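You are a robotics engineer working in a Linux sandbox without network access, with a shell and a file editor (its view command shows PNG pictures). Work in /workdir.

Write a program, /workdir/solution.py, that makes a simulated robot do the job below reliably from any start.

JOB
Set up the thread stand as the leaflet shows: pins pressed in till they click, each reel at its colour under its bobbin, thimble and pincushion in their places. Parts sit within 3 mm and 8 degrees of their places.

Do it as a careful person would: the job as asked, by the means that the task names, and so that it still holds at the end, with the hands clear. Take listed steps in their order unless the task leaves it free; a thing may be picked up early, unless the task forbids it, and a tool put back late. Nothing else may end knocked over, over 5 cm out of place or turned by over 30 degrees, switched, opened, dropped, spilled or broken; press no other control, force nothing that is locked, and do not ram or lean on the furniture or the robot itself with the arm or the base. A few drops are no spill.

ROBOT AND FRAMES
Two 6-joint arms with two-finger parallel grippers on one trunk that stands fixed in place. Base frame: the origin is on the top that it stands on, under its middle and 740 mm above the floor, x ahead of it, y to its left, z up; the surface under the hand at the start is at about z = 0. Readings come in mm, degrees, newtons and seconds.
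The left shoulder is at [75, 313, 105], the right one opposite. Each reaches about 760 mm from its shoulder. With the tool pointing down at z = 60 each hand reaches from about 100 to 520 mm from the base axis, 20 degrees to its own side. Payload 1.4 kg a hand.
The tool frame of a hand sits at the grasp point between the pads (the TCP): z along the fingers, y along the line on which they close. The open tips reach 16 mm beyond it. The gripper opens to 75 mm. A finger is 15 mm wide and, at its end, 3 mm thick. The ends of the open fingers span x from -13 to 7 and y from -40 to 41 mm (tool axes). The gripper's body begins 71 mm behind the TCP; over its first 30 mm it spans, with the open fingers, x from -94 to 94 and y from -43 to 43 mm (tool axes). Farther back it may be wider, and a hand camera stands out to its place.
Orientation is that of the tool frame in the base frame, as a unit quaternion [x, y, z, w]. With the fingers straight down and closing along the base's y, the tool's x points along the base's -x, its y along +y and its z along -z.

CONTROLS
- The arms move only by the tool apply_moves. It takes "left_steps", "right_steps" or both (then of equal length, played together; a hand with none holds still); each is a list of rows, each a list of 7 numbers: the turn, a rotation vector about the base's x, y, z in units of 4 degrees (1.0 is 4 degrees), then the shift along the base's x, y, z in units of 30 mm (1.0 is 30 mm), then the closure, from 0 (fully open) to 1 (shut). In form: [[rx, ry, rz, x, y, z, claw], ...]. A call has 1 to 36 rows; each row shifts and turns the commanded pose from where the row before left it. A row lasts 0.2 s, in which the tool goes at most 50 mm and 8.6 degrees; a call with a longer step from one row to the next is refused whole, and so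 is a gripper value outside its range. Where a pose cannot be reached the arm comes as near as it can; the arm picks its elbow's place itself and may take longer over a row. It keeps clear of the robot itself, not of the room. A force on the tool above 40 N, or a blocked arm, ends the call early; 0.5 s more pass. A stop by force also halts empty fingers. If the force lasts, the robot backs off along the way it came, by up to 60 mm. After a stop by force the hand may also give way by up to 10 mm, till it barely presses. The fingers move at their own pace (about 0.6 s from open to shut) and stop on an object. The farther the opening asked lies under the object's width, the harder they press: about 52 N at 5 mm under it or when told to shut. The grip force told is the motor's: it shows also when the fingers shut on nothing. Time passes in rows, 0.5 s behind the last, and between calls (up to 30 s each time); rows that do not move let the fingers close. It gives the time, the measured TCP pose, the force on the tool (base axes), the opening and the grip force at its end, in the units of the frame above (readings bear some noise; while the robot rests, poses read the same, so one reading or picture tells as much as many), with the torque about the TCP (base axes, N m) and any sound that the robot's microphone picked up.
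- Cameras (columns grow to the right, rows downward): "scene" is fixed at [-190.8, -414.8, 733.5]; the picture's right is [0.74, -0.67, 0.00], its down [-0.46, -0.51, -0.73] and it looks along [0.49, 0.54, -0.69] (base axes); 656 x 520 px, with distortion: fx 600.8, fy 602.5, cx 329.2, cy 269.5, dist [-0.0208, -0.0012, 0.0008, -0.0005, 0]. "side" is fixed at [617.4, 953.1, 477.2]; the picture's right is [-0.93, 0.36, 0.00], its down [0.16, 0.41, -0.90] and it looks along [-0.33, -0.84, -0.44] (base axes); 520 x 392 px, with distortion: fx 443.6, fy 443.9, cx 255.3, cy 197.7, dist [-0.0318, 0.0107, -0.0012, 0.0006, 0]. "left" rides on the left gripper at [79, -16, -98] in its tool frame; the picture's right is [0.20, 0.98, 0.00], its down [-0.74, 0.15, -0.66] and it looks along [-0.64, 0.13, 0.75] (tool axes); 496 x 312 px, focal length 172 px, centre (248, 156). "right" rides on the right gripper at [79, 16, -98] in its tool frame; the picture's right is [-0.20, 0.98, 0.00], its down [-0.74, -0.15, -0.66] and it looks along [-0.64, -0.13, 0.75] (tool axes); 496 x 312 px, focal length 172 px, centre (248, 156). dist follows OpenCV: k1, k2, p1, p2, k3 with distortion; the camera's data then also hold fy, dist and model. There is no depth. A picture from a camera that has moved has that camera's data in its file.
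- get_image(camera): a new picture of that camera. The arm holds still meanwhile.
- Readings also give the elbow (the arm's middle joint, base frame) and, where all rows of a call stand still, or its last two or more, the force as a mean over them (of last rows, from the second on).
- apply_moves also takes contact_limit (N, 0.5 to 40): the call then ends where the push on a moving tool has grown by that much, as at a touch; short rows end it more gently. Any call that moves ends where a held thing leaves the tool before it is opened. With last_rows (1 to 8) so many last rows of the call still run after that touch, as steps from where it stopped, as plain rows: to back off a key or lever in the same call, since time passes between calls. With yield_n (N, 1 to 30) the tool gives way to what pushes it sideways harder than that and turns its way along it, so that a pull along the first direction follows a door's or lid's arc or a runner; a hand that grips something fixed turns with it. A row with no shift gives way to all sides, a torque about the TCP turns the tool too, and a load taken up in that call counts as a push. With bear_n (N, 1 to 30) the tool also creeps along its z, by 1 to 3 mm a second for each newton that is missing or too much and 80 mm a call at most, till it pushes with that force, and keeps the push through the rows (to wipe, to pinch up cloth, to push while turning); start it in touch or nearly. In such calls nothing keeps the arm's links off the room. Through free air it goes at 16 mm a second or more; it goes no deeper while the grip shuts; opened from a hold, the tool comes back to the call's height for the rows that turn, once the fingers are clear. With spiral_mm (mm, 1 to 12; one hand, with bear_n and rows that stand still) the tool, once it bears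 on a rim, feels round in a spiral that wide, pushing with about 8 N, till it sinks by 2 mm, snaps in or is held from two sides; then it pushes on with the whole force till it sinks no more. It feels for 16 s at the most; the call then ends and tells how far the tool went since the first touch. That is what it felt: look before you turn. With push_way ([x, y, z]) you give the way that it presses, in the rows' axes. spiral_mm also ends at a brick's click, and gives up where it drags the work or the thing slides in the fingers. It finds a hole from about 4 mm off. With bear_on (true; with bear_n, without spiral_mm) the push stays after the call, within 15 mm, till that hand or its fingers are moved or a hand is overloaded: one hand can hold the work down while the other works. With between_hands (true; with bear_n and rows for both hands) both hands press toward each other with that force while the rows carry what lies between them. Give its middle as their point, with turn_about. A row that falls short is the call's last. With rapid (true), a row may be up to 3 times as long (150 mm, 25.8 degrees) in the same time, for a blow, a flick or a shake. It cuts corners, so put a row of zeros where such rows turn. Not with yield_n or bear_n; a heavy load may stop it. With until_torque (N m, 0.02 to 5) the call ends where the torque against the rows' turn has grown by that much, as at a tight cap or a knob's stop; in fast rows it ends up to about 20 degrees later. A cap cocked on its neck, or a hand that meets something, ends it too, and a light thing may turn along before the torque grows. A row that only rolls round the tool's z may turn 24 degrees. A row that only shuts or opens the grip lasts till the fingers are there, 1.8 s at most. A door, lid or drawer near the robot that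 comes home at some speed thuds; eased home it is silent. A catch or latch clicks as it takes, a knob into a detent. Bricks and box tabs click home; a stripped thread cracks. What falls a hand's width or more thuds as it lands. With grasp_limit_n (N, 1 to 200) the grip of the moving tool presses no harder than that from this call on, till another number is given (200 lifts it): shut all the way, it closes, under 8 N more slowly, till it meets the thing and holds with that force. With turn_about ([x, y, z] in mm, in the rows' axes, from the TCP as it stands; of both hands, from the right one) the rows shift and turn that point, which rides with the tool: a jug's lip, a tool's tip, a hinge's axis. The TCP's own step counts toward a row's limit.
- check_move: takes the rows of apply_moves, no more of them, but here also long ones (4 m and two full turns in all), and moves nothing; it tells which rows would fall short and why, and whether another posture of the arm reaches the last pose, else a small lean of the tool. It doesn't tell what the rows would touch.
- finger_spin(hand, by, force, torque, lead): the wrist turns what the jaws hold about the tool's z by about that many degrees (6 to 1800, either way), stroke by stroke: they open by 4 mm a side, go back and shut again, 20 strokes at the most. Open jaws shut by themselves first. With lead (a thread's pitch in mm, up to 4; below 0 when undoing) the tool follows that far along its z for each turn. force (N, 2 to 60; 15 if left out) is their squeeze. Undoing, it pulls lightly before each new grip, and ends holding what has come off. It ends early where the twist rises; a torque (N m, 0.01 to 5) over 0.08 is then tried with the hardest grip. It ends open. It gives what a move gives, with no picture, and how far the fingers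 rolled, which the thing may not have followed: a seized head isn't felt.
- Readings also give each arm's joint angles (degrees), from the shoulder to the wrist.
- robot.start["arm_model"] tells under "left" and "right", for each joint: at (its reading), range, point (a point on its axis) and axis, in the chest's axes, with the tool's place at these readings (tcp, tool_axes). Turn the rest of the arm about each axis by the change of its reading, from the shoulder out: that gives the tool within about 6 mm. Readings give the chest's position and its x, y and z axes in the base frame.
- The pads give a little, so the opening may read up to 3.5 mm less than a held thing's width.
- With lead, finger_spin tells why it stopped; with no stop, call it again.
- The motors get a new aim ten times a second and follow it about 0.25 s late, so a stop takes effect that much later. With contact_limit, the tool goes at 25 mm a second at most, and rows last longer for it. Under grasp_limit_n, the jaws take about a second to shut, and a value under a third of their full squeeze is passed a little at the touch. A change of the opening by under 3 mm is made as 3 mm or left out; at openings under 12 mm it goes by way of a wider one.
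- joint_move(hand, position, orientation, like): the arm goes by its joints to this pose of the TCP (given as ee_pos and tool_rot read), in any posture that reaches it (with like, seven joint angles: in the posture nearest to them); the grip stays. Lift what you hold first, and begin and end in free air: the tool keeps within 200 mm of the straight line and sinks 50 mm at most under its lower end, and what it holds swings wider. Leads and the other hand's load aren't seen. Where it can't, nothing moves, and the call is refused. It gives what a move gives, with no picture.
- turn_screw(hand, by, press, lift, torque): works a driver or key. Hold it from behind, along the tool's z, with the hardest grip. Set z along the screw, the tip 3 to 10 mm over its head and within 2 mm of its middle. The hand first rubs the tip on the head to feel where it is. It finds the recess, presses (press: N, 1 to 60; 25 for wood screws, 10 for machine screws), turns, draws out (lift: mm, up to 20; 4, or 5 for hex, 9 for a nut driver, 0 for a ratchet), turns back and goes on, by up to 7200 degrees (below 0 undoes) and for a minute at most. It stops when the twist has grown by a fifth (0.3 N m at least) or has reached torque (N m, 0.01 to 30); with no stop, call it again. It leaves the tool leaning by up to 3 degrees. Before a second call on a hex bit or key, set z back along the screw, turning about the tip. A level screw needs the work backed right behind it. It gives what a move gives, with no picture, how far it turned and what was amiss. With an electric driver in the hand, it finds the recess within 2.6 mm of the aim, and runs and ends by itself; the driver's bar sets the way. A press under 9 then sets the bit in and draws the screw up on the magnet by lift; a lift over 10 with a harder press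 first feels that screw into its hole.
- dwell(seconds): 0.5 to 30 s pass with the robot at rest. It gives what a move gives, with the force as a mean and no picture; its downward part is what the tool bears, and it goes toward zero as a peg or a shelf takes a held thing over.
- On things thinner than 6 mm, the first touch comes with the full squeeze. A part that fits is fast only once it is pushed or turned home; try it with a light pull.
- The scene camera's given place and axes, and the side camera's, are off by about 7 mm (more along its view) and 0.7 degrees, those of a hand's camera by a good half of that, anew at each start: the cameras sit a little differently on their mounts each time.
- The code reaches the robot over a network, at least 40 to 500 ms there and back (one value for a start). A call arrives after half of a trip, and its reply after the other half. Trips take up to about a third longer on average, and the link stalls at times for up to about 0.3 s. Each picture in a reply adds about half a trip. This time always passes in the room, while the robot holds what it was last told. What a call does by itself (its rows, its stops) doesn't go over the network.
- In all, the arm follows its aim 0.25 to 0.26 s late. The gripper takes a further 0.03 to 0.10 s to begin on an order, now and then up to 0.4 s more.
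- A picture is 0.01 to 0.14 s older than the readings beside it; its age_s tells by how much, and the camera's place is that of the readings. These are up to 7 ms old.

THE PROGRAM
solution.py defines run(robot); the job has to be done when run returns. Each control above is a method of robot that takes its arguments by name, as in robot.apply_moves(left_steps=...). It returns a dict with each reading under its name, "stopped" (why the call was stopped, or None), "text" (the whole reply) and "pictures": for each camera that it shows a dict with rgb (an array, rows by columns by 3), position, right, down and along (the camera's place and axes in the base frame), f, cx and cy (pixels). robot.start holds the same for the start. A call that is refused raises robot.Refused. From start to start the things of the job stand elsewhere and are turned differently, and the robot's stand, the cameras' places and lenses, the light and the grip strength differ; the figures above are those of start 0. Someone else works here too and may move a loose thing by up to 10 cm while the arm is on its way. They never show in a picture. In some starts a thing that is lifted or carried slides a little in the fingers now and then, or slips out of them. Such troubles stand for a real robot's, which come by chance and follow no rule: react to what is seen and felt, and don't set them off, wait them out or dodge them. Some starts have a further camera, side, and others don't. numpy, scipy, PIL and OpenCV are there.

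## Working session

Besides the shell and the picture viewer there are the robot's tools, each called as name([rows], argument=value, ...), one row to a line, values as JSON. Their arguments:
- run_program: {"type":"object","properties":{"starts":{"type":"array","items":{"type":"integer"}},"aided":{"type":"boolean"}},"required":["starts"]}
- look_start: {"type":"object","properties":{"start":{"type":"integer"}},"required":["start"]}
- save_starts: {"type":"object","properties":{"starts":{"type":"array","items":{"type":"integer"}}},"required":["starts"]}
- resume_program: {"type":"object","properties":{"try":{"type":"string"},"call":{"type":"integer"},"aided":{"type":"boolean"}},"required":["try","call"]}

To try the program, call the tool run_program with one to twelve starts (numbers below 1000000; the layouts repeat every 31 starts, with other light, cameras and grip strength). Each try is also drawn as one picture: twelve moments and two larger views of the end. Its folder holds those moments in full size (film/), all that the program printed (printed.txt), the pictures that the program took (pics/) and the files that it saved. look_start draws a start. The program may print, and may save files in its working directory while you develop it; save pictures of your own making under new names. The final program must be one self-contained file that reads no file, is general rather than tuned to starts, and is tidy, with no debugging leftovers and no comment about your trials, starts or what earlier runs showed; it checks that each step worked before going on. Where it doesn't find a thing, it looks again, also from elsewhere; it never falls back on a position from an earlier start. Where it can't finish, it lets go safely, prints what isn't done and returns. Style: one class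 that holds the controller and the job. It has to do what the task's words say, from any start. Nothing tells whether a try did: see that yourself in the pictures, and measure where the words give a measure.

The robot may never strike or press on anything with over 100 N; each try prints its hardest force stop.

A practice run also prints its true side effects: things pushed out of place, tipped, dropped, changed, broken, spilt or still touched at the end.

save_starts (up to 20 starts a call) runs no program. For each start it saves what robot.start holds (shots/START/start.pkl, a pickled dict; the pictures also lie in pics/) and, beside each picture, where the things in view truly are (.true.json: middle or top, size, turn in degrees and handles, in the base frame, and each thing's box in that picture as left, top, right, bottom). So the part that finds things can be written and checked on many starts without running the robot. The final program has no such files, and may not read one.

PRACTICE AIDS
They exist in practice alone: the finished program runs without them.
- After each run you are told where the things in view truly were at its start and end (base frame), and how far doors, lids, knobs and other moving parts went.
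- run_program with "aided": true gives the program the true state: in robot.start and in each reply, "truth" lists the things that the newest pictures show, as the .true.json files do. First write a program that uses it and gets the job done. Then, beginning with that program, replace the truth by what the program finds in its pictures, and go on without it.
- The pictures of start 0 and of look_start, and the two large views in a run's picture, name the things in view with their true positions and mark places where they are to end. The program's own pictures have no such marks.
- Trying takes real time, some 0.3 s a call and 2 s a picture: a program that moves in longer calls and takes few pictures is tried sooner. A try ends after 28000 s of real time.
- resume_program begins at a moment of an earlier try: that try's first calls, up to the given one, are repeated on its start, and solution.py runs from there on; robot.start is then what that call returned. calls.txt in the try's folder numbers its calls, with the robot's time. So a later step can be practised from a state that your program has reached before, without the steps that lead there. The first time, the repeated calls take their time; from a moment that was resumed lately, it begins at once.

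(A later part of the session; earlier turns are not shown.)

```bash
cd /workdir && ls && wc -l src/*.py && cat src/0_head.py src/1_filter.py
```

```text
lib
mk.py
pics
runs
shots
solution.py
src
start0
tmp
  255 src/0_head.py
  190 src/1_filter.py
  170 src/2_room.py
  402 src/3_vision.py
  110 src/4_motion.py
  126 src/5_job.py
    6 src/6_work.py
   46 src/dev.py
 1305 total
"""Sets up the thread stand: pins, reels, bobbins, pincushion and thimble.

One Kalman filter holds the errors of the arms and cameras and the places of all things. Every
picture corrects it, and every move is planned from it. Lengths are in mm, angles in radians.
"""
import itertools
from types import SimpleNamespace as Record

import cv2
import numpy as np
from scipy.sparse.csgraph import dijkstra
from scipy.spatial.transform import Rotation

DEG = np.pi / 180
UP = np.array([0.0, 0.0, 1.0])

# The arms. Joint angles are counted so that the same chain serves both of them.
SIDES = {"left": 1, "right": -1}
LINKS = np.array([[20, 0, 105], [0, 0, 264], [245, 0, 60], [0, 0, -74], [0, 0, 0], [-44, 0, -166.25]])
AXES = (2, 1, 1, 1, 0, 2)
MASSES = np.array([1.2, 1.0, 0.4, 0.4, 0.7])
LIMITS = np.radians([[-148, -88, -88, -178, -88, -118], [148, 118, 85, -2, 88, 118]])
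PLAY = np.radians([0.32, 0.62, 0.46, 0.38, 0.38, 0.45])
JERK = np.radians([0.05, 0.1, 0.13, 0.18, 0.18, 0.18])
DOWN = np.diag([-1.0, 1.0, -1.0])
FULL_GAP = 75.0

# An arm's share of the filter: joint offsets, sag, backlash, camera mount, and what these leave over.
OFFSET, SAG, LASH, MOUNT, WOBBLE = slice(0, 6), slice(6, 10), 10, slice(11, 17), slice(17, 23)
ARM_MEAN = np.r_[np.zeros(6), np.radians([0.15, 0.1, 0.8, 1.5, -0.15]), np.zeros(12)]
ARM_SPREAD = np.r_[np.radians([2.2] * 6 + [0.25, 0.3, 0.8, 1.5, 0.08]), 3.5, 2.5, 3.7,
                   np.radians([0.4] * 3 + [0.08, 0.1, 0.1, 0.15, 0.15, 0.15])]

# Colour classes after white balance: range of hue and least saturation.
TABLE_COLOUR = np.array([200.0, 192.0, 168.0])
HUES = {"red": (-10, 12, 0.35), "yellow": (40.5, 62, 0.42), "green": (90, 165, 0.25), "blue": (195, 232, 0.33),
        "purple": (245, 295, 0.22), "pink": (-55, -9, 0.2), "wood": (20, 41, 0.38), "brass": (34, 62, 0.45)}
COLOURS = ("red", "yellow", "green", "blue", "purple", "pink")

# Round things: convex parts from bottom to top, each a colour class and its (radius, height) rings.
SHAPES = {
    "reel": [("own", [(13.9, 3.2), (13.9, 39.7)]), ("white", [(15, 39.7), (15, 42)]), (None, [(4.2, 42)])],
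    "bobbin": [("own", [(10.3, 0), (10.3, 12)]), ("own", [(10.55, 12)]), (None, [(3.8, 12)])],
    "pincushion": [("wood", [(20.7, 0), (20.7, 19.4)]), ("red", [(19.4, 19.4), (20.5, 24.9), (14.6, 33), (4, 36)]),
                   (None, [(3.6, 37.6)])],
    "thimble": [("dull", [(9.4, 0), (8.2, 18)]), ("steel", [(8.2, 18), (6, 21), (0.5, 22)])],
    "pin": [("brass", [(5.5, 14.5), (5.5, 15.2)]), ("brass", [(2.5, 15.2), (2.5, 74.2), (1.4, 77.8)])],
    "dot": [("own", [(5.4, 0)])],
    "hole": [("shade", [(3.2, 0)])],
}
SIZES = {"reel": (15, 42), "bobbin": (10.5, 12), "pincushion": (21, 37), "thimble": (9.5, 22),
         "pin": (3, 79), "dot": (5.4, 0), "hole": (3.2, 0)}

# How a thing is taken: its width between the pads, and how far over its foot the fingers end.
GRIPS = {"pin": (5, 46), "reel": (29, 19), "bobbin": (21, 2.5), "pincushion": (41, 14), "thimble": (18, 5)}
YAWS, TILTS = np.arange(0, 360, 7.5) * DEG, np.arange(-45, 66, 5) * DEG

# Where a hand looks around: bearing and distance from its shoulder, turn and tilt of the tool.
LOOKOUTS = [(85, 230, 0, 10), (45, 230, 0, 10), (5, 230, 0, 10), (-35, 230, 0, 10), (-70, 200, 0, 10),
            (-50, 230, -85, 8), (-25, 330, 0, 25), (-15, 240, 85, 8), (15, 320, 0, 25), (25, 230, -85, 8),
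            (60, 230, 85, 8)]

# Places in the frames of the stand and of the pins' holder.
HOLES = np.array([[x, y, z] for y, z in ((-33, 24), (41, 48)) for x in (-105, -40, 25)], float)
DOTS = HOLES + [0, -27, 0.5]
RECESS, PEG = np.array([97.0, 37.0, 38.0]), np.array([97.0, -37.0, 24.0])
SOCKETS = np.array([[x, y, 8] for y in (-25, 25) for x in (-50, 0, 50)], float)
LEAFLET_LEAN = 28 * DEG
MAST_LEAN = -0.33


def turn(axis, angle):
    """Rotation matrices about one coordinate axis."""
    angle = np.asarray(angle, float)
    i, j = (axis + 1) % 3, (axis + 2) % 3
    matrix = np.zeros(angle.shape + (3, 3))
    matrix[..., axis, axis] = 1
    matrix[..., i, i] = matrix[..., j, j] = np.cos(angle)
    matrix[..., j, i], matrix[..., i, j] = np.sin(angle), -np.sin(angle)
    return matrix


def spin(vector):
    return Rotation.from_rotvec(vector).as_matrix()


def spin_of(matrix):
    return Rotation.from_matrix(matrix).as_rotvec()


def length(vectors):
    return np.linalg.norm(vectors, axis=-1)


def unit(vectors):
    return vectors / np.maximum(length(vectors), 1e-9)[..., None]


def across(axis):
    """Two unit vectors at right angles to an axis and to each other."""
    first = unit(np.cross(axis, np.eye(3)[np.argmin(np.abs(axis))]))
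    return np.stack([first, np.cross(axis, first)])


def grid(*ranges):
    return np.stack(np.meshgrid(*ranges, indexing="ij"), -1).reshape(-1, len(ranges)).astype(float)


def span(low, high, step):
    return np.linspace(low, high, int(np.ceil(abs(high - low) / step)) + 1)


def attitude(yaw, tilt):
    """Tool axes with the camera looking toward yaw and the fingers leaning that way by tilt."""
    return turn(2, yaw) @ turn(1, -np.asarray(tilt)) @ DOWN


def shoulder(hand):
    return np.array([60.0, 300.0 * SIDES[hand], 0.0])


def chain(hand, joints):
    """The places of the joints and of the TCP, the joints' axes, and the tool's axes."""
    places, axes, frame = [shoulder(hand) + np.zeros(joints.shape[:-1] + (3,))], [], np.eye(3)
    for j, axis in enumerate(AXES):
        frame = frame @ turn(axis, joints[..., j])
        axes.append(frame[..., axis])
        places.append(places[-1] + frame @ LINKS[j])
    return np.stack(places, -2), np.stack(axes, -2), frame @ DOWN


def forward(hand, joints):
    places, _, tool = chain(hand, joints)
    return places[..., 6, :], tool


def inverse(hand, place, tool):
    """The joint angles for poses of the TCP; NaN where the arm is too short."""
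    frame = tool @ DOWN
    wrist = place - frame @ LINKS[5] - shoulder(hand)
    swing = np.arctan2(wrist[..., 1], wrist[..., 0])
    rest = turn(2, -swing) @ frame
    pitch = np.arctan2(rest[..., 0, 2], rest[..., 2, 2])
    out = length(wrist[..., :2]) - LINKS[3, 2] * np.sin(pitch) - LINKS[0, 0]
    up = wrist[..., 2] - LINKS[3, 2] * np.cos(pitch) - LINKS[0, 2]
    reach, upper, fore = np.hypot(out, up), length(LINKS[1]), length(LINKS[2])
    with np.errstate(invalid="ignore"):
        lift = np.arctan2(out, up) - np.arccos((reach ** 2 + upper ** 2 - fore ** 2) / (2 * reach * upper))
        elbow = np.arccos((reach ** 2 - upper ** 2 - fore ** 2) / (2 * upper * fore))
    elbow = elbow - np.arctan2(LINKS[2, 0], LINKS[2, 2])
    return np.stack([swing, lift, elbow, pitch - lift - elbow, np.arcsin(np.clip(-rest[..., 1, 2], -1, 1)),
                     np.arctan2(rest[..., 1, 0], rest[..., 1, 1])], -1)


def gravity(hand, joints):
    """The torques, in N m, of the arm's own weight on its second to fifth joint."""
    places, axes, tool = chain(hand, joints)
    centres = np.stack([places[..., 1:3, :].mean(-2), places[..., 2:4, :].mean(-2), places[..., 3, :],
                        places[..., 4, :], places[..., 5, :] + tool @ [10, 0, 70]], -2)
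    levers = np.stack([MASSES[j:] @ (centres[..., j:, :] - places[..., j + 1, None, :]) for j in range(4)], -2)
    return (np.cross(levers, -0.00981 * UP) * axes[..., 1:5, :]).sum(-1)


def camera_mount(hand):
    """The nominal place and axes of a hand's camera in its tool frame."""
    side = SIDES[hand]
    along, right = unit(np.array([-0.6428, 0.1328 * side, 0.7545])), np.array([0.2029 * side, 0.9792, 0])
    down = unit(np.cross(along, right))
    return np.array([78.5, -16.2 * side, -97.7]), np.stack([np.cross(down, along), down, along], 1)


def finger(gap, side):
    """Points on the faces of one finger, in the tool frame."""
    points = []
    for z in span(16, -62, 6):
        rear = np.interp(-z, [-16, 28, 45], [-13, -58, -95])
        inner, outer = 0.06 * max(-z, 0), np.interp(-z, [-16, 10, 50], [3, 7.5, 24.5])
        points += [grid(span(rear, 7, 7), [inner, outer], [z]), grid([rear, 7], span(inner, outer, 6)[1:-1], [z])]
    return (np.concatenate(points) + [0, gap / 2, 0]) * [1, side, 1]


def prism(x, y, top, radius=0.0, half=(0.0, 0.0), yaw=0.0, bottom=0.0, slope=0.0):
    """An upright solid on a rounded rectangle. Its top may slope along its own x."""
    return [x, y, yaw, half[0], half[1], radius, bottom, top, slope]


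def prism_distance(points, solid, flat=False):
    """The signed distance of points from prisms, or with flat from their footprints."""
    x, y, yaw, half_x, half_y, radius, bottom, top, slope = np.transpose(solid)
    dx, dy = points[..., 0] - x, points[..., 1] - y
    along, aside = dx * np.cos(yaw) + dy * np.sin(yaw), dy * np.cos(yaw) - dx * np.sin(yaw)
    a, b = np.abs(along) - half_x, np.abs(aside) - half_y
    level = np.hypot(np.maximum(a, 0), np.maximum(b, 0)) + np.minimum(np.maximum(a, b), 0) - radius
    if flat:
        return level
    over = np.maximum((points[..., 2] - top - slope * along) / np.hypot(1, slope), bottom - points[..., 2])
    return np.where((level > 0) & (over > 0) & (slope == 0), np.hypot(level, over), np.maximum(level, over))


def prism_corners(solid):
    x, y, yaw, half_x, half_y, radius, bottom, top, slope = solid
    angles = (np.arange(16) + 0.5) * np.pi / 8
    rim = np.c_[np.cos(angles), np.sin(angles)]
    rim = rim * radius + np.sign(rim) * [half_x, half_y]
    corners = np.r_[np.c_[rim, np.full(16, bottom)], np.c_[rim, top + slope * rim[:, 0]]]
    return corners @ turn(2, yaw).T + [x, y, 0]


def project(view, points):
    """The pixels of points; NaN for those far outside the field of view."""
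    local = (points - view.place) @ view.axes
    with np.errstate(invalid="ignore"):
        flat = local[..., :2] / np.where(local[..., 2:] > 0.25 * length(local)[..., None], local[..., 2:], np.nan)
    return (flat * distortion(view, flat) + skew(view, flat)) * view.focal + view.centre


def distortion(view, flat):
    square = np.minimum((flat ** 2).sum(-1, keepdims=True), 1.0)
    return 1 + view.lens[0] * square + view.lens[1] * square ** 2


def skew(view, flat):
    pull = view.lens[[3, 2]]
    return 2 * flat * (flat @ pull)[..., None] + pull * (flat ** 2).sum(-1, keepdims=True)


def ray(view, pixels):
    """The directions in which pixels look, scaled to unit depth."""
    seen = flat = (np.asarray(pixels, float) - view.centre) / view.focal
    for _ in range(3):
        flat = (seen - skew(view, flat)) / distortion(view, flat)
    return np.concatenate([flat, np.ones(flat.shape[:-1] + (1,))], -1) @ view.axes.T


def at_height(view, pixels, height):
    """Where the rays of pixels meet a level plane."""
    way = ray(view, pixels)
    return view.place + way * ((height - view.place[2]) / np.minimum(way[..., 2], -1e-3))[..., None]


def sample(image, pixels):
    """Bilinear samples of an image on a two-dimensional array of pixels; zero outside."""
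    return cv2.remap(image, np.nan_to_num(pixels, nan=-9).astype(np.float32), None, cv2.INTER_LINEAR)


def paint(mask, pixels, value=1, margin=0):
    """Fills the convex hull of pixels."""
    pixels = pixels[np.isfinite(pixels[:, 0])]
    if len(pixels) > 2:
        hull = np.round(cv2.convexHull(pixels.astype(np.float32)) * 16).astype(np.int32)
        cv2.fillConvexPoly(mask, hull, value, shift=4)
        if margin:
            cv2.polylines(mask, [hull], True, value, 2 * margin, shift=4)
    return mask


class ThreadStandJob:
    """The controller and the job."""

    def __init__(self, robot):
        self.robot = robot
        self.random = np.random.default_rng(0)
        self.state, self.spread = np.zeros(0), np.zeros((0, 0))
        self.cameras = {name: self.add_state(np.zeros(6), [5, 5, 6] + [0.55 * DEG] * 3)
                        for name in robot.start["pictures"] if name not in SIDES}
        self.gains = {}
        self.arms = {}
        for hand in SIDES:
            joints = self.read_joints(hand, robot.start)
            self.arms[hand] = Record(
                slot=self.add_state(ARM_MEAN, ARM_SPREAD), joints=joints, command=joints.copy(), bias=np.zeros(6),
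                way=np.zeros(6), gap=FULL_GAP, opening=FULL_GAP, load=None, tips_seen=0, in_step=False)
        self.stand, self.holder, self.leaflet = (self.add_frame() for _ in range(3))
        self.dots = [self.add_thing("dot", c, self.stand, place) for c, place in zip(COLOURS, DOTS)]
        self.holes = [self.add_thing("hole", c, self.stand, place) for c, place in zip(COLOURS, HOLES)]
        self.pins = [self.add_thing("pin", None, self.holder, place, f"pin {k + 1}") for k, place in enumerate(SOCKETS)]
        self.reels = [self.add_thing("reel", c) for c in COLOURS]
        self.bobbins = [self.add_thing("bobbin", c) for c in COLOURS]
        self.cushion, self.thimble = self.add_thing("pincushion"), self.add_thing("thimble")
        self.parts = self.pins + self.reels + self.bobbins + [self.cushion, self.thimble]
        self.things = self.parts + self.dots + self.holes

    # ---------------------------------------------------------------- the filter

    def add_state(self, mean, spread):
        first = len(self.state)
        self.state = np.r_[self.state, mean]
        self.spread = np.pad(self.spread, (0, len(mean)))
        self.spread[first:, first:] = np.diag(np.square(spread))
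        return slice(first, len(self.state))

    def add_frame(self):
        """A place and turn on the table."""
        return Record(slot=self.add_state(np.zeros(3), np.ones(3)), known=False)

    def set_frame(self, frame, pose, spread):
        self.state[frame.slot] = pose
        self.spread[frame.slot], self.spread[:, frame.slot] = 0, 0
        self.spread[frame.slot, frame.slot] = np.diag(np.square(spread))
        frame.known = True

    def loosen(self, frame, shift, angle=0.0):
        self.spread[frame.slot, frame.slot] += np.diag(np.square([shift, shift, angle]))

    def add_thing(self, kind, colour=None, frame=None, foot=(0, 0, 0), name=None):
        """A round thing: the middle of its foot and its axis, in a frame or in the hand that holds it."""
        own = self.add_frame() if kind not in ("dot", "hole") else None
        return Record(name=name or f"{colour or 'the'} {kind}", kind=kind, colour=colour, own=own,
                      frame=frame or own, foot=np.array(foot, float), axis=UP, hand=None, done=False,
                      radius=SIZES[kind][0], height=SIZES[kind][1], sightings=0, misses=0)

    def frame_pose(self, frame):
        x, y, yaw = self.state[frame.slot]
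        return np.array([x, y, 0.0]), turn(2, yaw)

    def in_frame(self, frame, points):
        place, axes = self.frame_pose(frame)
        return place + points @ axes.T

    def pose_of(self, thing):
        place, axes = self.tool_pose(thing.hand) if thing.hand else self.frame_pose(thing.frame)
        return place + axes @ thing.foot, axes @ thing.axis

    def middle_of(self, thing):
        foot, axis = self.pose_of(thing)
        return foot + axis * thing.height / 2

    def error_model(self, hand, joints):
        """How the errors of the joints follow from an arm's share of the filter."""
        model = np.zeros(joints.shape + ARM_MEAN.shape)
        model[..., OFFSET] = model[..., WOBBLE] = np.eye(6)
        model[..., 1:5, SAG] = gravity(hand, joints)[..., None] * np.eye(4)
        model[..., 0, LASH] = self.arms[hand].way[0]
        return model

    def joint_error(self, hand, joints):
        return self.error_model(hand, joints) @ self.state[self.arms[hand].slot]

    def true_joints(self, hand):
        joints = self.arms[hand].joints
        return joints + self.joint_error(hand, joints)

    def motor_joints(self, hand, joints):
        return joints - self.joint_error(hand, joints - self.joint_error(hand, joints))

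    def tool_pose(self, hand):
        return forward(hand, self.true_joints(hand))

    @staticmethod
    def read_joints(hand, reply):
        """The motors' angles from the joint readings, refined by the finer reading of the TCP."""
        side, read = SIDES[hand], reply[f"{hand}_joint angles"]
        joints = np.radians([-side * read[0], read[1], read[3] - 90, read[4] - 90, side * (read[5] - 90),
                             side * read[6]])
        places, axes, tool = chain(hand, joints)
        read_tool = Rotation.from_quat(reply[f"{hand}_tool_rot"]).as_matrix()
        slope = np.r_[np.cross(axes, places[6] - places[:6]).T / 0.1, axes.T / 0.001, np.eye(6) / 0.001]
        miss = np.r_[(reply[f"{hand}_ee_pos"] - places[6]) / 0.1, spin_of(read_tool @ tool.T) / 0.001, np.zeros(6)]
        return joints + np.linalg.lstsq(slope, miss, rcond=None)[0]

    def take_readings(self, reply):
        for hand, arm in self.arms.items():
            joints = self.read_joints(hand, reply)
            moved = joints - arm.joints
            arm.way = np.where(np.abs(moved) > 0.12 * DEG, np.sign(moved), arm.way)
            arm.joints, arm.gap = joints, reply[f"{hand}_finger_gap"]
            if length(moved) > 0.15 * DEG:
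                keep = 0.93 * np.exp(-length(moved) / (25 * DEG))
                index = np.arange(len(self.state))[arm.slot][WOBBLE]
                self.state[index] *= keep
                self.spread[index] *= keep
                self.spread[:, index] *= keep
                self.spread[index, index] += (1 - keep ** 2) * ARM_SPREAD[WOBBLE] ** 2
        return reply

    def aim(self, view):
        """Sets a view's pose from the filter, and the slope of its shift and turn over the state."""
        view.slope = np.zeros((6, len(self.state)))
        if view.name in self.cameras:
            slot = self.cameras[view.name]
            view.place, view.axes = view.told[0] + self.state[slot][:3], spin(self.state[slot][3:]) @ view.told[1]
            view.slope[:, slot] = np.eye(6)
            return
        slot = self.arms[view.name].slot
        model, error = self.error_model(view.name, view.joints), self.state[slot]
        places, axes, tool = chain(view.name, view.joints + model @ error)
        mount = camera_mount(view.name)
        view.tool = places[6], tool
        view.place = places[6] + tool @ (mount[0] + error[MOUNT][:3])
        view.axes = tool @ spin(error[MOUNT][3:]) @ mount[1]
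        slope = np.r_[np.cross(axes, view.place - places[:6]).T, axes.T] @ model
        slope[:, MOUNT] = np.kron(np.eye(2), tool)
        view.slope[:, slot] = slope

    def predict(self, view, frame, point):
        """A point of a frame, or else of the view's tool, in the camera's axes, with its slope."""
        slope = view.slope.copy()
        if frame:
            place, axes = self.frame_pose(frame)
            slope[:3, frame.slot] -= np.c_[np.eye(3)[:, :2], np.cross(UP, axes @ point)]
        else:
            place, axes = view.tool
            slope[:, self.arms[view.name].slot][:, np.r_[OFFSET, SAG, LASH, WOBBLE]] = 0
        sight = place + axes @ point - view.place
        return sight @ view.axes, view.axes.T @ (np.cross(sight, slope[3:].T).T - slope[:3])

    def correct(self, view, sightings):
        """Corrects the filter by sightings of points, leaving out those that the rest contradict."""
        prior, kept = self.state.copy(), list(sightings)
        for _ in range(3):
            self.aim(view)
            if not kept:
                return kept
            slopes, misses = [], []
            for sighting in kept:
                expected, slope = self.predict(view, sighting.frame, sighting.point)
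                slopes.append(sighting.weight @ slope)
                misses.append(sighting.weight @ (sighting.seen - expected + slope @ (self.state - prior)))
            while kept:
                slope, miss = np.concatenate(slopes), np.concatenate(misses)
                trust = np.linalg.inv(slope @ self.spread @ slope.T + np.eye(len(miss)))
                pull, count = (trust @ miss).reshape(-1, 3), np.arange(len(kept))
                blocks = trust.reshape(len(kept), 3, -1, 3)[count, :, count]
                surprise = (pull * np.linalg.solve(blocks, pull[..., None])[..., 0]).sum(1)
                worst = np.argmax(surprise)
                if surprise[worst] < 20:
                    break
                del kept[worst], slopes[worst], misses[worst]
            gain = self.spread @ slope.T @ trust
            self.state = prior + gain @ miss if kept else prior
        if kept:
            spread = self.spread - gain @ slope @ self.spread
            self.spread = (spread + spread.T) / 2
        self.aim(view)
        return kept

    @staticmethod
    def sighting(view, frame, point, seen, scatter, pixels, thing=None):
        """A point of a frame, seen at a place with the given covariance and an error in pixels."""
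        sight = seen - view.place
        scatter = scatter + np.eye(3) * (pixels * (sight @ view.axes[:, 2]) / view.focal[0]) ** 2
        scatter = scatter + np.outer(sight, sight) * 0.02 ** 2
        weight = np.linalg.inv(np.linalg.cholesky(view.axes.T @ scatter @ view.axes))
        return Record(frame=frame, point=point, seen=sight @ view.axes, weight=weight, thing=thing)
```

```bash
cd /workdir && cat src/2_room.py src/4_motion.py
```

```text
    # ---------------------------------------------------------------- the room

    def solids(self, leave_out=()):
        """What stands on the table, as prisms, with the frame or thing that each belongs to."""
        found = [(None, prism(0, 0, 58, 55)), (None, prism(0, 0, 100, 38))]
        found += [(None, prism(MAST_LEAN * (z - 60), 0, z + 20, 27, bottom=z - 20)) for z in range(120, 900, 40)]
        for hand in SIDES:
            x, y, _ = shoulder(hand)
            found += [(None, prism(x, y, 5, half=(38, 100))), (None, prism(x, y, 150, 48))]

        def block(frame, middle, top, half, **more):
            if frame.known:
                x, y, _ = self.in_frame(frame, np.array([*middle, 0]))
                found.append((frame, prism(x, y, top, half=half, yaw=self.state[frame.slot][2], **more)))

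        block(self.stand, (0, 0), 24, (135, 73.5))
        block(self.stand, (0, 36.5), 48, (135, 37), bottom=24)
        block(self.stand, PEG[:2], 38, (0, 0), radius=5.5, bottom=24)
        block(self.holder, (0, 0), 20, (75, 45))
        block(self.leaflet, (72, 0), 139, (72, 213), slope=1 / np.tan(LEAFLET_LEAN))
        block(self.leaflet, (190, 0), 139, (46, 213), slope=-3.0)
        for thing in self.parts:
            if thing.frame.known and not thing.hand and thing not in leave_out:
                foot, axis = self.pose_of(thing)
                x, y, z = foot + axis * thing.height / 2
                rise = abs(axis[2]) * thing.height / 2 + length(axis[:2]) * thing.radius
                half = length(axis[:2]) * thing.height / 2
                found.append((thing, prism(x, y, z + rise, thing.radius, (max(half - thing.radius / 2, 0), 0),
                                           np.arctan2(axis[1], axis[0]), z - rise)))
        return [owner for owner, _ in found], np.array([solid for _, solid in found])

    def arm_balls(self, hand, joints):
        """Balls (x, y, z, radius) that cover an arm's links from the shoulder to the wrist."""
        places, _, tool = chain(hand, joints)
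        balls = [(places[..., 1, :] + (places[..., 2, :] - places[..., 1, :]) * s, r)
                 for s, r in zip(span(0, 1, 1 / 6), (58, 44, 42, 42, 42, 55, 70))]
        balls += [(places[..., 2, :] + (places[..., 3, :] - places[..., 2, :]) * s, 48) for s in span(0.2, 1, 0.2)]
        balls += [(places[..., 6, :] + tool @ [-44, 0, z], r) for z, r in ((-205, 44), (-166, 44), (-120, 34))]
        return np.stack([np.concatenate([p, np.full(p.shape[:-1] + (1,), r)], -1) for p, r in balls], -2)

    @staticmethod
    def hand_parts(hand, gap):
        """Points on the two fingers, the gripper's body and its camera, in the tool frame."""
        body = np.r_[grid(span(-92, 2, 8), span(-48, 48, 8), [-62]), grid([-92, 2], span(-48, 48, 8), [-75, -88]),
                     grid(span(-92, 2, 8), [-48, 48], [-75, -88])]
        camera = np.r_[grid(span(63, 97, 7), span(-20, 20, 7) - 16 * SIDES[hand], [-82, -116]),
                       grid(span(0, 60, 8), [-8 * SIDES[hand]], [-112])]
        return [finger(gap, 1), finger(gap, -1), body, camera]

    def clearance(self, hand, joints, gap, solids, floor=None, load=None, coarse=False):
        """How far an arm, in each of several postures, stays from the table, the solids and the robot."""
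        parts = self.hand_parts(hand, gap)
        finger_points = len(parts[0]) + len(parts[1])
        if load:
            rings = grid(span(0, load.height, 6), np.arange(8) * np.pi / 4)
            parts.append(load.foot + rings[:, :1] * load.axis
                         + load.radius * np.c_[np.cos(rings[:, 1]), np.sin(rings[:, 1])] @ across(load.axis))
        places, _, tool = chain(hand, joints)
        local = np.concatenate(parts)[::2 if coarse else 1]
        points = places[:, 6, None] + local @ np.swapaxes(tool, 1, 2)
        if floor is not None:
            tips = points[:, :finger_points, 2]
            tips[(tips > floor + 1) & (tips < floor + 10)] = floor + 10
        least = np.minimum(points[..., 2].min(1), 40)
        balls = self.arm_balls(hand, joints)
        other = next(name for name in SIDES if name != hand)
        far_place, far_tool = self.tool_pose(other)
        far = np.r_[self.arm_balls(other, self.true_joints(other)), [[*far_place + far_tool @ [-20, 0, -55], 105]]]
        hand_ball = np.c_[places[:, 6] + tool @ [-20, 0, -55], np.full(len(joints), 105)]
        moving = np.concatenate([balls[:, 3:], hand_ball[:, None]], 1)[:, :, None]
        least = np.minimum(least, (length(moving[..., :3] - far[:, :3]) - moving[..., 3] - far[:, 3]).min((1, 2)))
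        for ball in np.swapaxes(balls[:, :5], 0, 1):
            close = length(ball[:, :3] - hand_ball[:, :3]) < 230
            apart = length(points[close, ::2] - ball[close, None, :3]).min(1) - ball[close, 3]
            least[close] = np.minimum(least[close], apart)
        low, high = points.min(1), points.max(1)
        for solid in solids:
            extent, top = np.hypot(solid[3], solid[4]) + solid[5] + 30, solid[7] + abs(solid[8]) * solid[3]
            close = ((low[:, :2] < solid[:2] + extent) & (high[:, :2] > solid[:2] - extent)).all(1)
            close &= (low[:, 2] < top + 30) & (high[:, 2] > solid[6] - 30)
            if close.any():
                least[close] = np.minimum(least[close], prism_distance(points[close], solid).min(1))
        links = balls[:, 5:]
        tall = solids[solids[:, 7] + np.abs(solids[:, 8]) * solids[:, 3] > (links[..., 2] - links[..., 3]).min() - 30]
        return np.minimum(least, (prism_distance(links[..., None, :3], tall) - links[..., 3:]).min((1, 2)))

    def leeway(self, hand, joints):
        """How far postures are from the ends of the joints, a straight elbow and a wrist over the shoulder."""
        valid = np.isfinite(joints).all(-1)
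        joints = np.nan_to_num(joints)
        motors = self.motor_joints(hand, joints) + self.arms[hand].bias
        margin = np.minimum(np.minimum(motors - LIMITS[0], LIMITS[1] - motors).min(-1), motors[..., 2] + 62 * DEG)
        wrist = chain(hand, motors)[0][..., 4, :2] - shoulder(hand)[:2]
        out = wrist[..., 0] * np.cos(motors[..., 0]) + wrist[..., 1] * np.sin(motors[..., 0])
        return np.where(valid & (out > 70), margin, -1.0)

    # ---------------------------------------------------------------- plans

    def route(self, hand, goal, margin=16):
        """The postures of a short way to a goal posture that keeps clear of everything, or None."""
        arm, solids, start = self.arms[hand], self.solids()[1], self.true_joints(hand)
        gap = arm.gap if arm.load else max(arm.gap, arm.opening)
        ends = np.array([start, goal])
        end_places, tight = forward(hand, ends)[0], self.clearance(hand, ends, gap, solids, None, arm.load, True)

        def free(joints):
            away = length(forward(hand, joints)[0][:, None] - end_places)
            needed = np.minimum(margin, (tight - 1.5 + 0.15 * away).min(1))
            return ((self.clearance(hand, joints, gap, solids, None, arm.load, True) >= needed)
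                    & (self.leeway(hand, joints) > min(DEG, self.leeway(hand, ends).min() - DEG)))

        steps = np.abs(goal - start).max() / (1.5 * DEG)
        if free(np.linspace(start, goal, int(steps) + 3)).all():
            return ends
        lifts = np.zeros((11, 6))
        lifts[:, 1:4] = np.radians([[-6, 0, 0], [-12, 0, 0], [-20, 0, 0], [-30, 0, 0], [0, -10, 0], [0, -22, 0],
                                    [-14, 10, 0], [-28, 18, 0], [-42, 22, 0], [8, -20, 8], [0, -12, -14]])
        shares = self.random.uniform(-0.15, 1.15, (90, 6))
        spread = start + shares * (goal - start)
        spread[:, 0] += self.random.normal(0, 12 * DEG, 90)
        spread[:, 1:4] = self.random.uniform(np.radians([-45, -35, -40]), np.radians([15, 25, -7]), (90, 3))
        nodes = np.r_[start + lifts, goal + lifts, spread]
        nodes = np.r_[ends, nodes[free(nodes)]]
        costs = length((nodes[:, None] - nodes) * [1, 1.2, 1.2, 0.7, 0.6, 0.4]) + 0.15
        costs[0, 1] = costs[1, 0] = 0
        checked = set()
        for _ in range(250):
            before = dijkstra(costs, indices=0, return_predecessors=True)[1]
            if before[1] < 0:
                break
            way = [1]
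            while way[0]:
                way.insert(0, before[way[0]])
            for a, b in zip(way, way[1:]):
                if (a, b) not in checked:
                    steps = np.abs(nodes[b] - nodes[a]).max() / (1.5 * DEG)
                    if not free(np.linspace(nodes[a], nodes[b], int(steps) + 3)).all():
                        costs[a, b] = costs[b, a] = 0
                        break
                    checked.add((a, b))
            else:
                return nodes[way]
        return None

    @staticmethod
    def holds(thing):
        """For each tilt, the tool's axes with the thing upright, and the thing's foot in the tool frame."""
        tools = attitude(0, TILTS)
        up = tools[:, 2]
        pad = np.c_[-3 + 6 * np.clip(TILTS / (40 * DEG), -1, 1), np.zeros_like(TILTS), np.full(len(TILTS), 11)]
        lowest = np.minimum(up @ [7, 0, 16], up @ [-13, 0, 16])
        return tools, pad - up * (GRIPS[thing.kind][1] + (pad * up).sum(1) - lowest)[:, None]

    def stances(self, hand, thing, holds, foot, rise, gap, leave_out=()):
        """The cost of each hold and yaw for having a thing upright at a place, and for lifting it off."""
        tools = turn(2, YAWS) @ holds[0][:, None]
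        places = foot - (tools @ holds[1][:, None, :, None])[..., 0]
        low, high = inverse(hand, places, tools), inverse(hand, places + rise * UP, tools)
        leeway = np.minimum(self.leeway(hand, low), self.leeway(hand, high))
        good, cost = leeway > 2.5 * DEG, np.full(leeway.shape, np.inf)
        if good.any():
            solids = self.solids([thing, *leave_out])[1]
            clear = np.minimum(self.clearance(hand, low[good], gap, solids, foot[2]),
                               self.clearance(hand, high[good], gap, solids, foot[2]))
            cost[good] = (np.where(clear > 1.5, np.maximum(10 - clear, 0) ** 2 / 6, np.inf)
                          + np.maximum(7 - leeway[good] / DEG, 0) ** 2 / 12
                          + (low[good, 4] / (45 * DEG)) ** 2 + (low[good, 5] / (110 * DEG)) ** 2
                          + (np.maximum(-low[good, 2] - 30 * DEG, 0) / (25 * DEG)) ** 2)
        return cost, tools

    # ---------------------------------------------------------------- moves

    def rows_for(self, hand, path):
        """The rows that lead through true postures, allowing for the joints' errors, droop and play."""
        arm = self.arms[hand]
        motors = self.motor_joints(hand, np.asarray(path))
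        commands, reached, way = [arm.command], arm.joints.copy(), np.zeros(6)
        for target in motors:
            moving = np.abs(target - reached) > 0.07 * DEG
            way, reached = np.where(moving, np.sign(target - reached), way), np.where(moving, target, reached)
            commands.append(np.clip(np.where(moving, target + arm.bias + PLAY * way, commands[-1]),
                                    LIMITS[0] + 0.5 * DEG, LIMITS[1] - 0.5 * DEG))
        places, tools = forward(hand, np.array(commands))
        turns, shifts = spin_of(tools[1:] @ np.swapaxes(tools[:-1], 1, 2)), np.diff(places, axis=0)
        rows = np.c_[turns / (4 * DEG), shifts / 30, np.full(len(shifts), 1 - arm.opening / FULL_GAP)]
        return rows, np.array(commands[1:]), way

    def drive(self, hand, path, touching=False, **options):
        """Leads an arm through true postures, one a row. False if it was stopped or fell short."""
        arm = self.arms[hand]
        rows, commands, way = self.rows_for(hand, path)
        for first in range(0, len(rows), 36):
            self.reply = self.take_readings(
                self.robot.apply_moves(**{f"{hand}_steps": rows[first:first + 36].tolist()}, **options))
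            arm.command = commands[first:first + 36][-1]
            if self.reply["stopped"] or "out of reach" in self.reply["text"]:
                arm.command, arm.in_step = arm.joints + arm.bias, False
                return False
        if not touching:
            arm.bias = arm.bias + 0.5 * np.abs(way) * np.clip(arm.command - arm.joints - PLAY * way - arm.bias,
                                                              -1.5 * DEG, 1.5 * DEG)
        return True

    def get_in_step(self, hand):
        """Tells the arm where it is as an absolute pose, so that its commanded pose is known again."""
        arm = self.arms[hand]
        command = np.clip(arm.joints + arm.bias, LIMITS[0] + DEG, LIMITS[1] - DEG)
        place, tool = forward(hand, command)
        try:
            self.take_readings(self.robot.joint_move(hand=hand, position=place.tolist(),
                                                     orientation=Rotation.from_matrix(tool).as_quat().tolist()))
        except self.robot.Refused:
            return
        arm.command, arm.in_step = command, True

    def travel(self, hand, goal):
        """Takes an arm through free air to a posture."""
        for margin in (16, 9, 4):
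            way = self.route(hand, goal, margin)
            if way is not None:
                break
        else:
            return False
        path = []
        for a, b in zip(way, way[1:]):
            places = forward(hand, np.linspace(a, b, 9))[0]
            count = max(length(np.diff(places, axis=0)).sum() / 26, np.abs(b - a).sum() / (5 * DEG))
            shares = np.linspace(0, 1, int(count) + 5)[1:]
            path += list(a + (shares - 0.45 * np.sin(2 * np.pi * shares) / (2 * np.pi))[:, None] * (b - a))
        return self.drive(hand, path)

    def glide(self, hand, place, tool, pace=5.0, **options):
        """Moves the TCP along a straight line, by pace a row."""
        start, axes = self.tool_pose(hand)
        twist = spin_of(tool @ axes.T)
        shares = np.linspace(0, 1, int(max(length(place - start) / pace, length(twist) / (2 * DEG))) + 2)[1:, None]
        path = inverse(hand, start + shares * (place - start), spin(shares * twist) @ axes)
        return bool(np.isfinite(path).all()) and self.drive(hand, path, **options)

    def trim(self, hand, point, place, tool, tolerance):
        """Brings a point of the tool to where a pose would put it, by moving as few joints as will do."""
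        goal = place + tool @ point
        for attempt in range(7):
            joints = self.true_joints(hand)
            places, axes, now = chain(hand, joints)
            here = places[6] + now @ point
            weights = np.array([1, 1, 0.5, 25, 25, 6])
            miss = np.r_[goal - here, spin_of(tool @ now.T)] * weights
            if length(miss) < tolerance or attempt == 6:
                break
            slope = np.r_[np.cross(axes, here - places[:6]).T, axes.T] * weights[:, None]
            options = []
            for used in itertools.product((0, 1), repeat=6):
                step = np.linalg.lstsq(np.r_[slope * used, 8 * np.eye(6)], np.r_[miss, np.zeros(6)], rcond=None)[0]
                step[np.abs(step) < 0.08 * DEG] = 0
                jerk = ((slope * JERK * (step != 0)) ** 2).sum()
                options.append((length(miss - slope @ step) ** 2 + 0.5 * jerk, step))
            step = min(options, key=lambda option: option[0])[1]
            if not step.any() or not self.drive(hand, [joints + step] * 2):
                break
        return length(miss)

    def set_gap(self, hand, gap, **options):
        arm = self.arms[hand]
        arm.opening = float(np.clip(gap, 0, FULL_GAP))
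        rows = [[0] * 6 + [1 - arm.opening / FULL_GAP]] * 3
        self.reply = self.take_readings(self.robot.apply_moves(**{f"{hand}_steps": rows}, **options))

    def look(self, name):
        """Takes a picture and learns from it."""
        view = self.view_of(name, self.robot.get_image(camera=name)["pictures"][name])
        arm = self.arms.get(name)
        if arm and arm.tips_seen < 3 and arm.gap > 60 and not arm.load:
            self.calibrate_camera(view)
            self.mask_arms(view)
        self.see(view)
        if arm and arm.load:
            self.see_load(view, arm.load)
        return view
```

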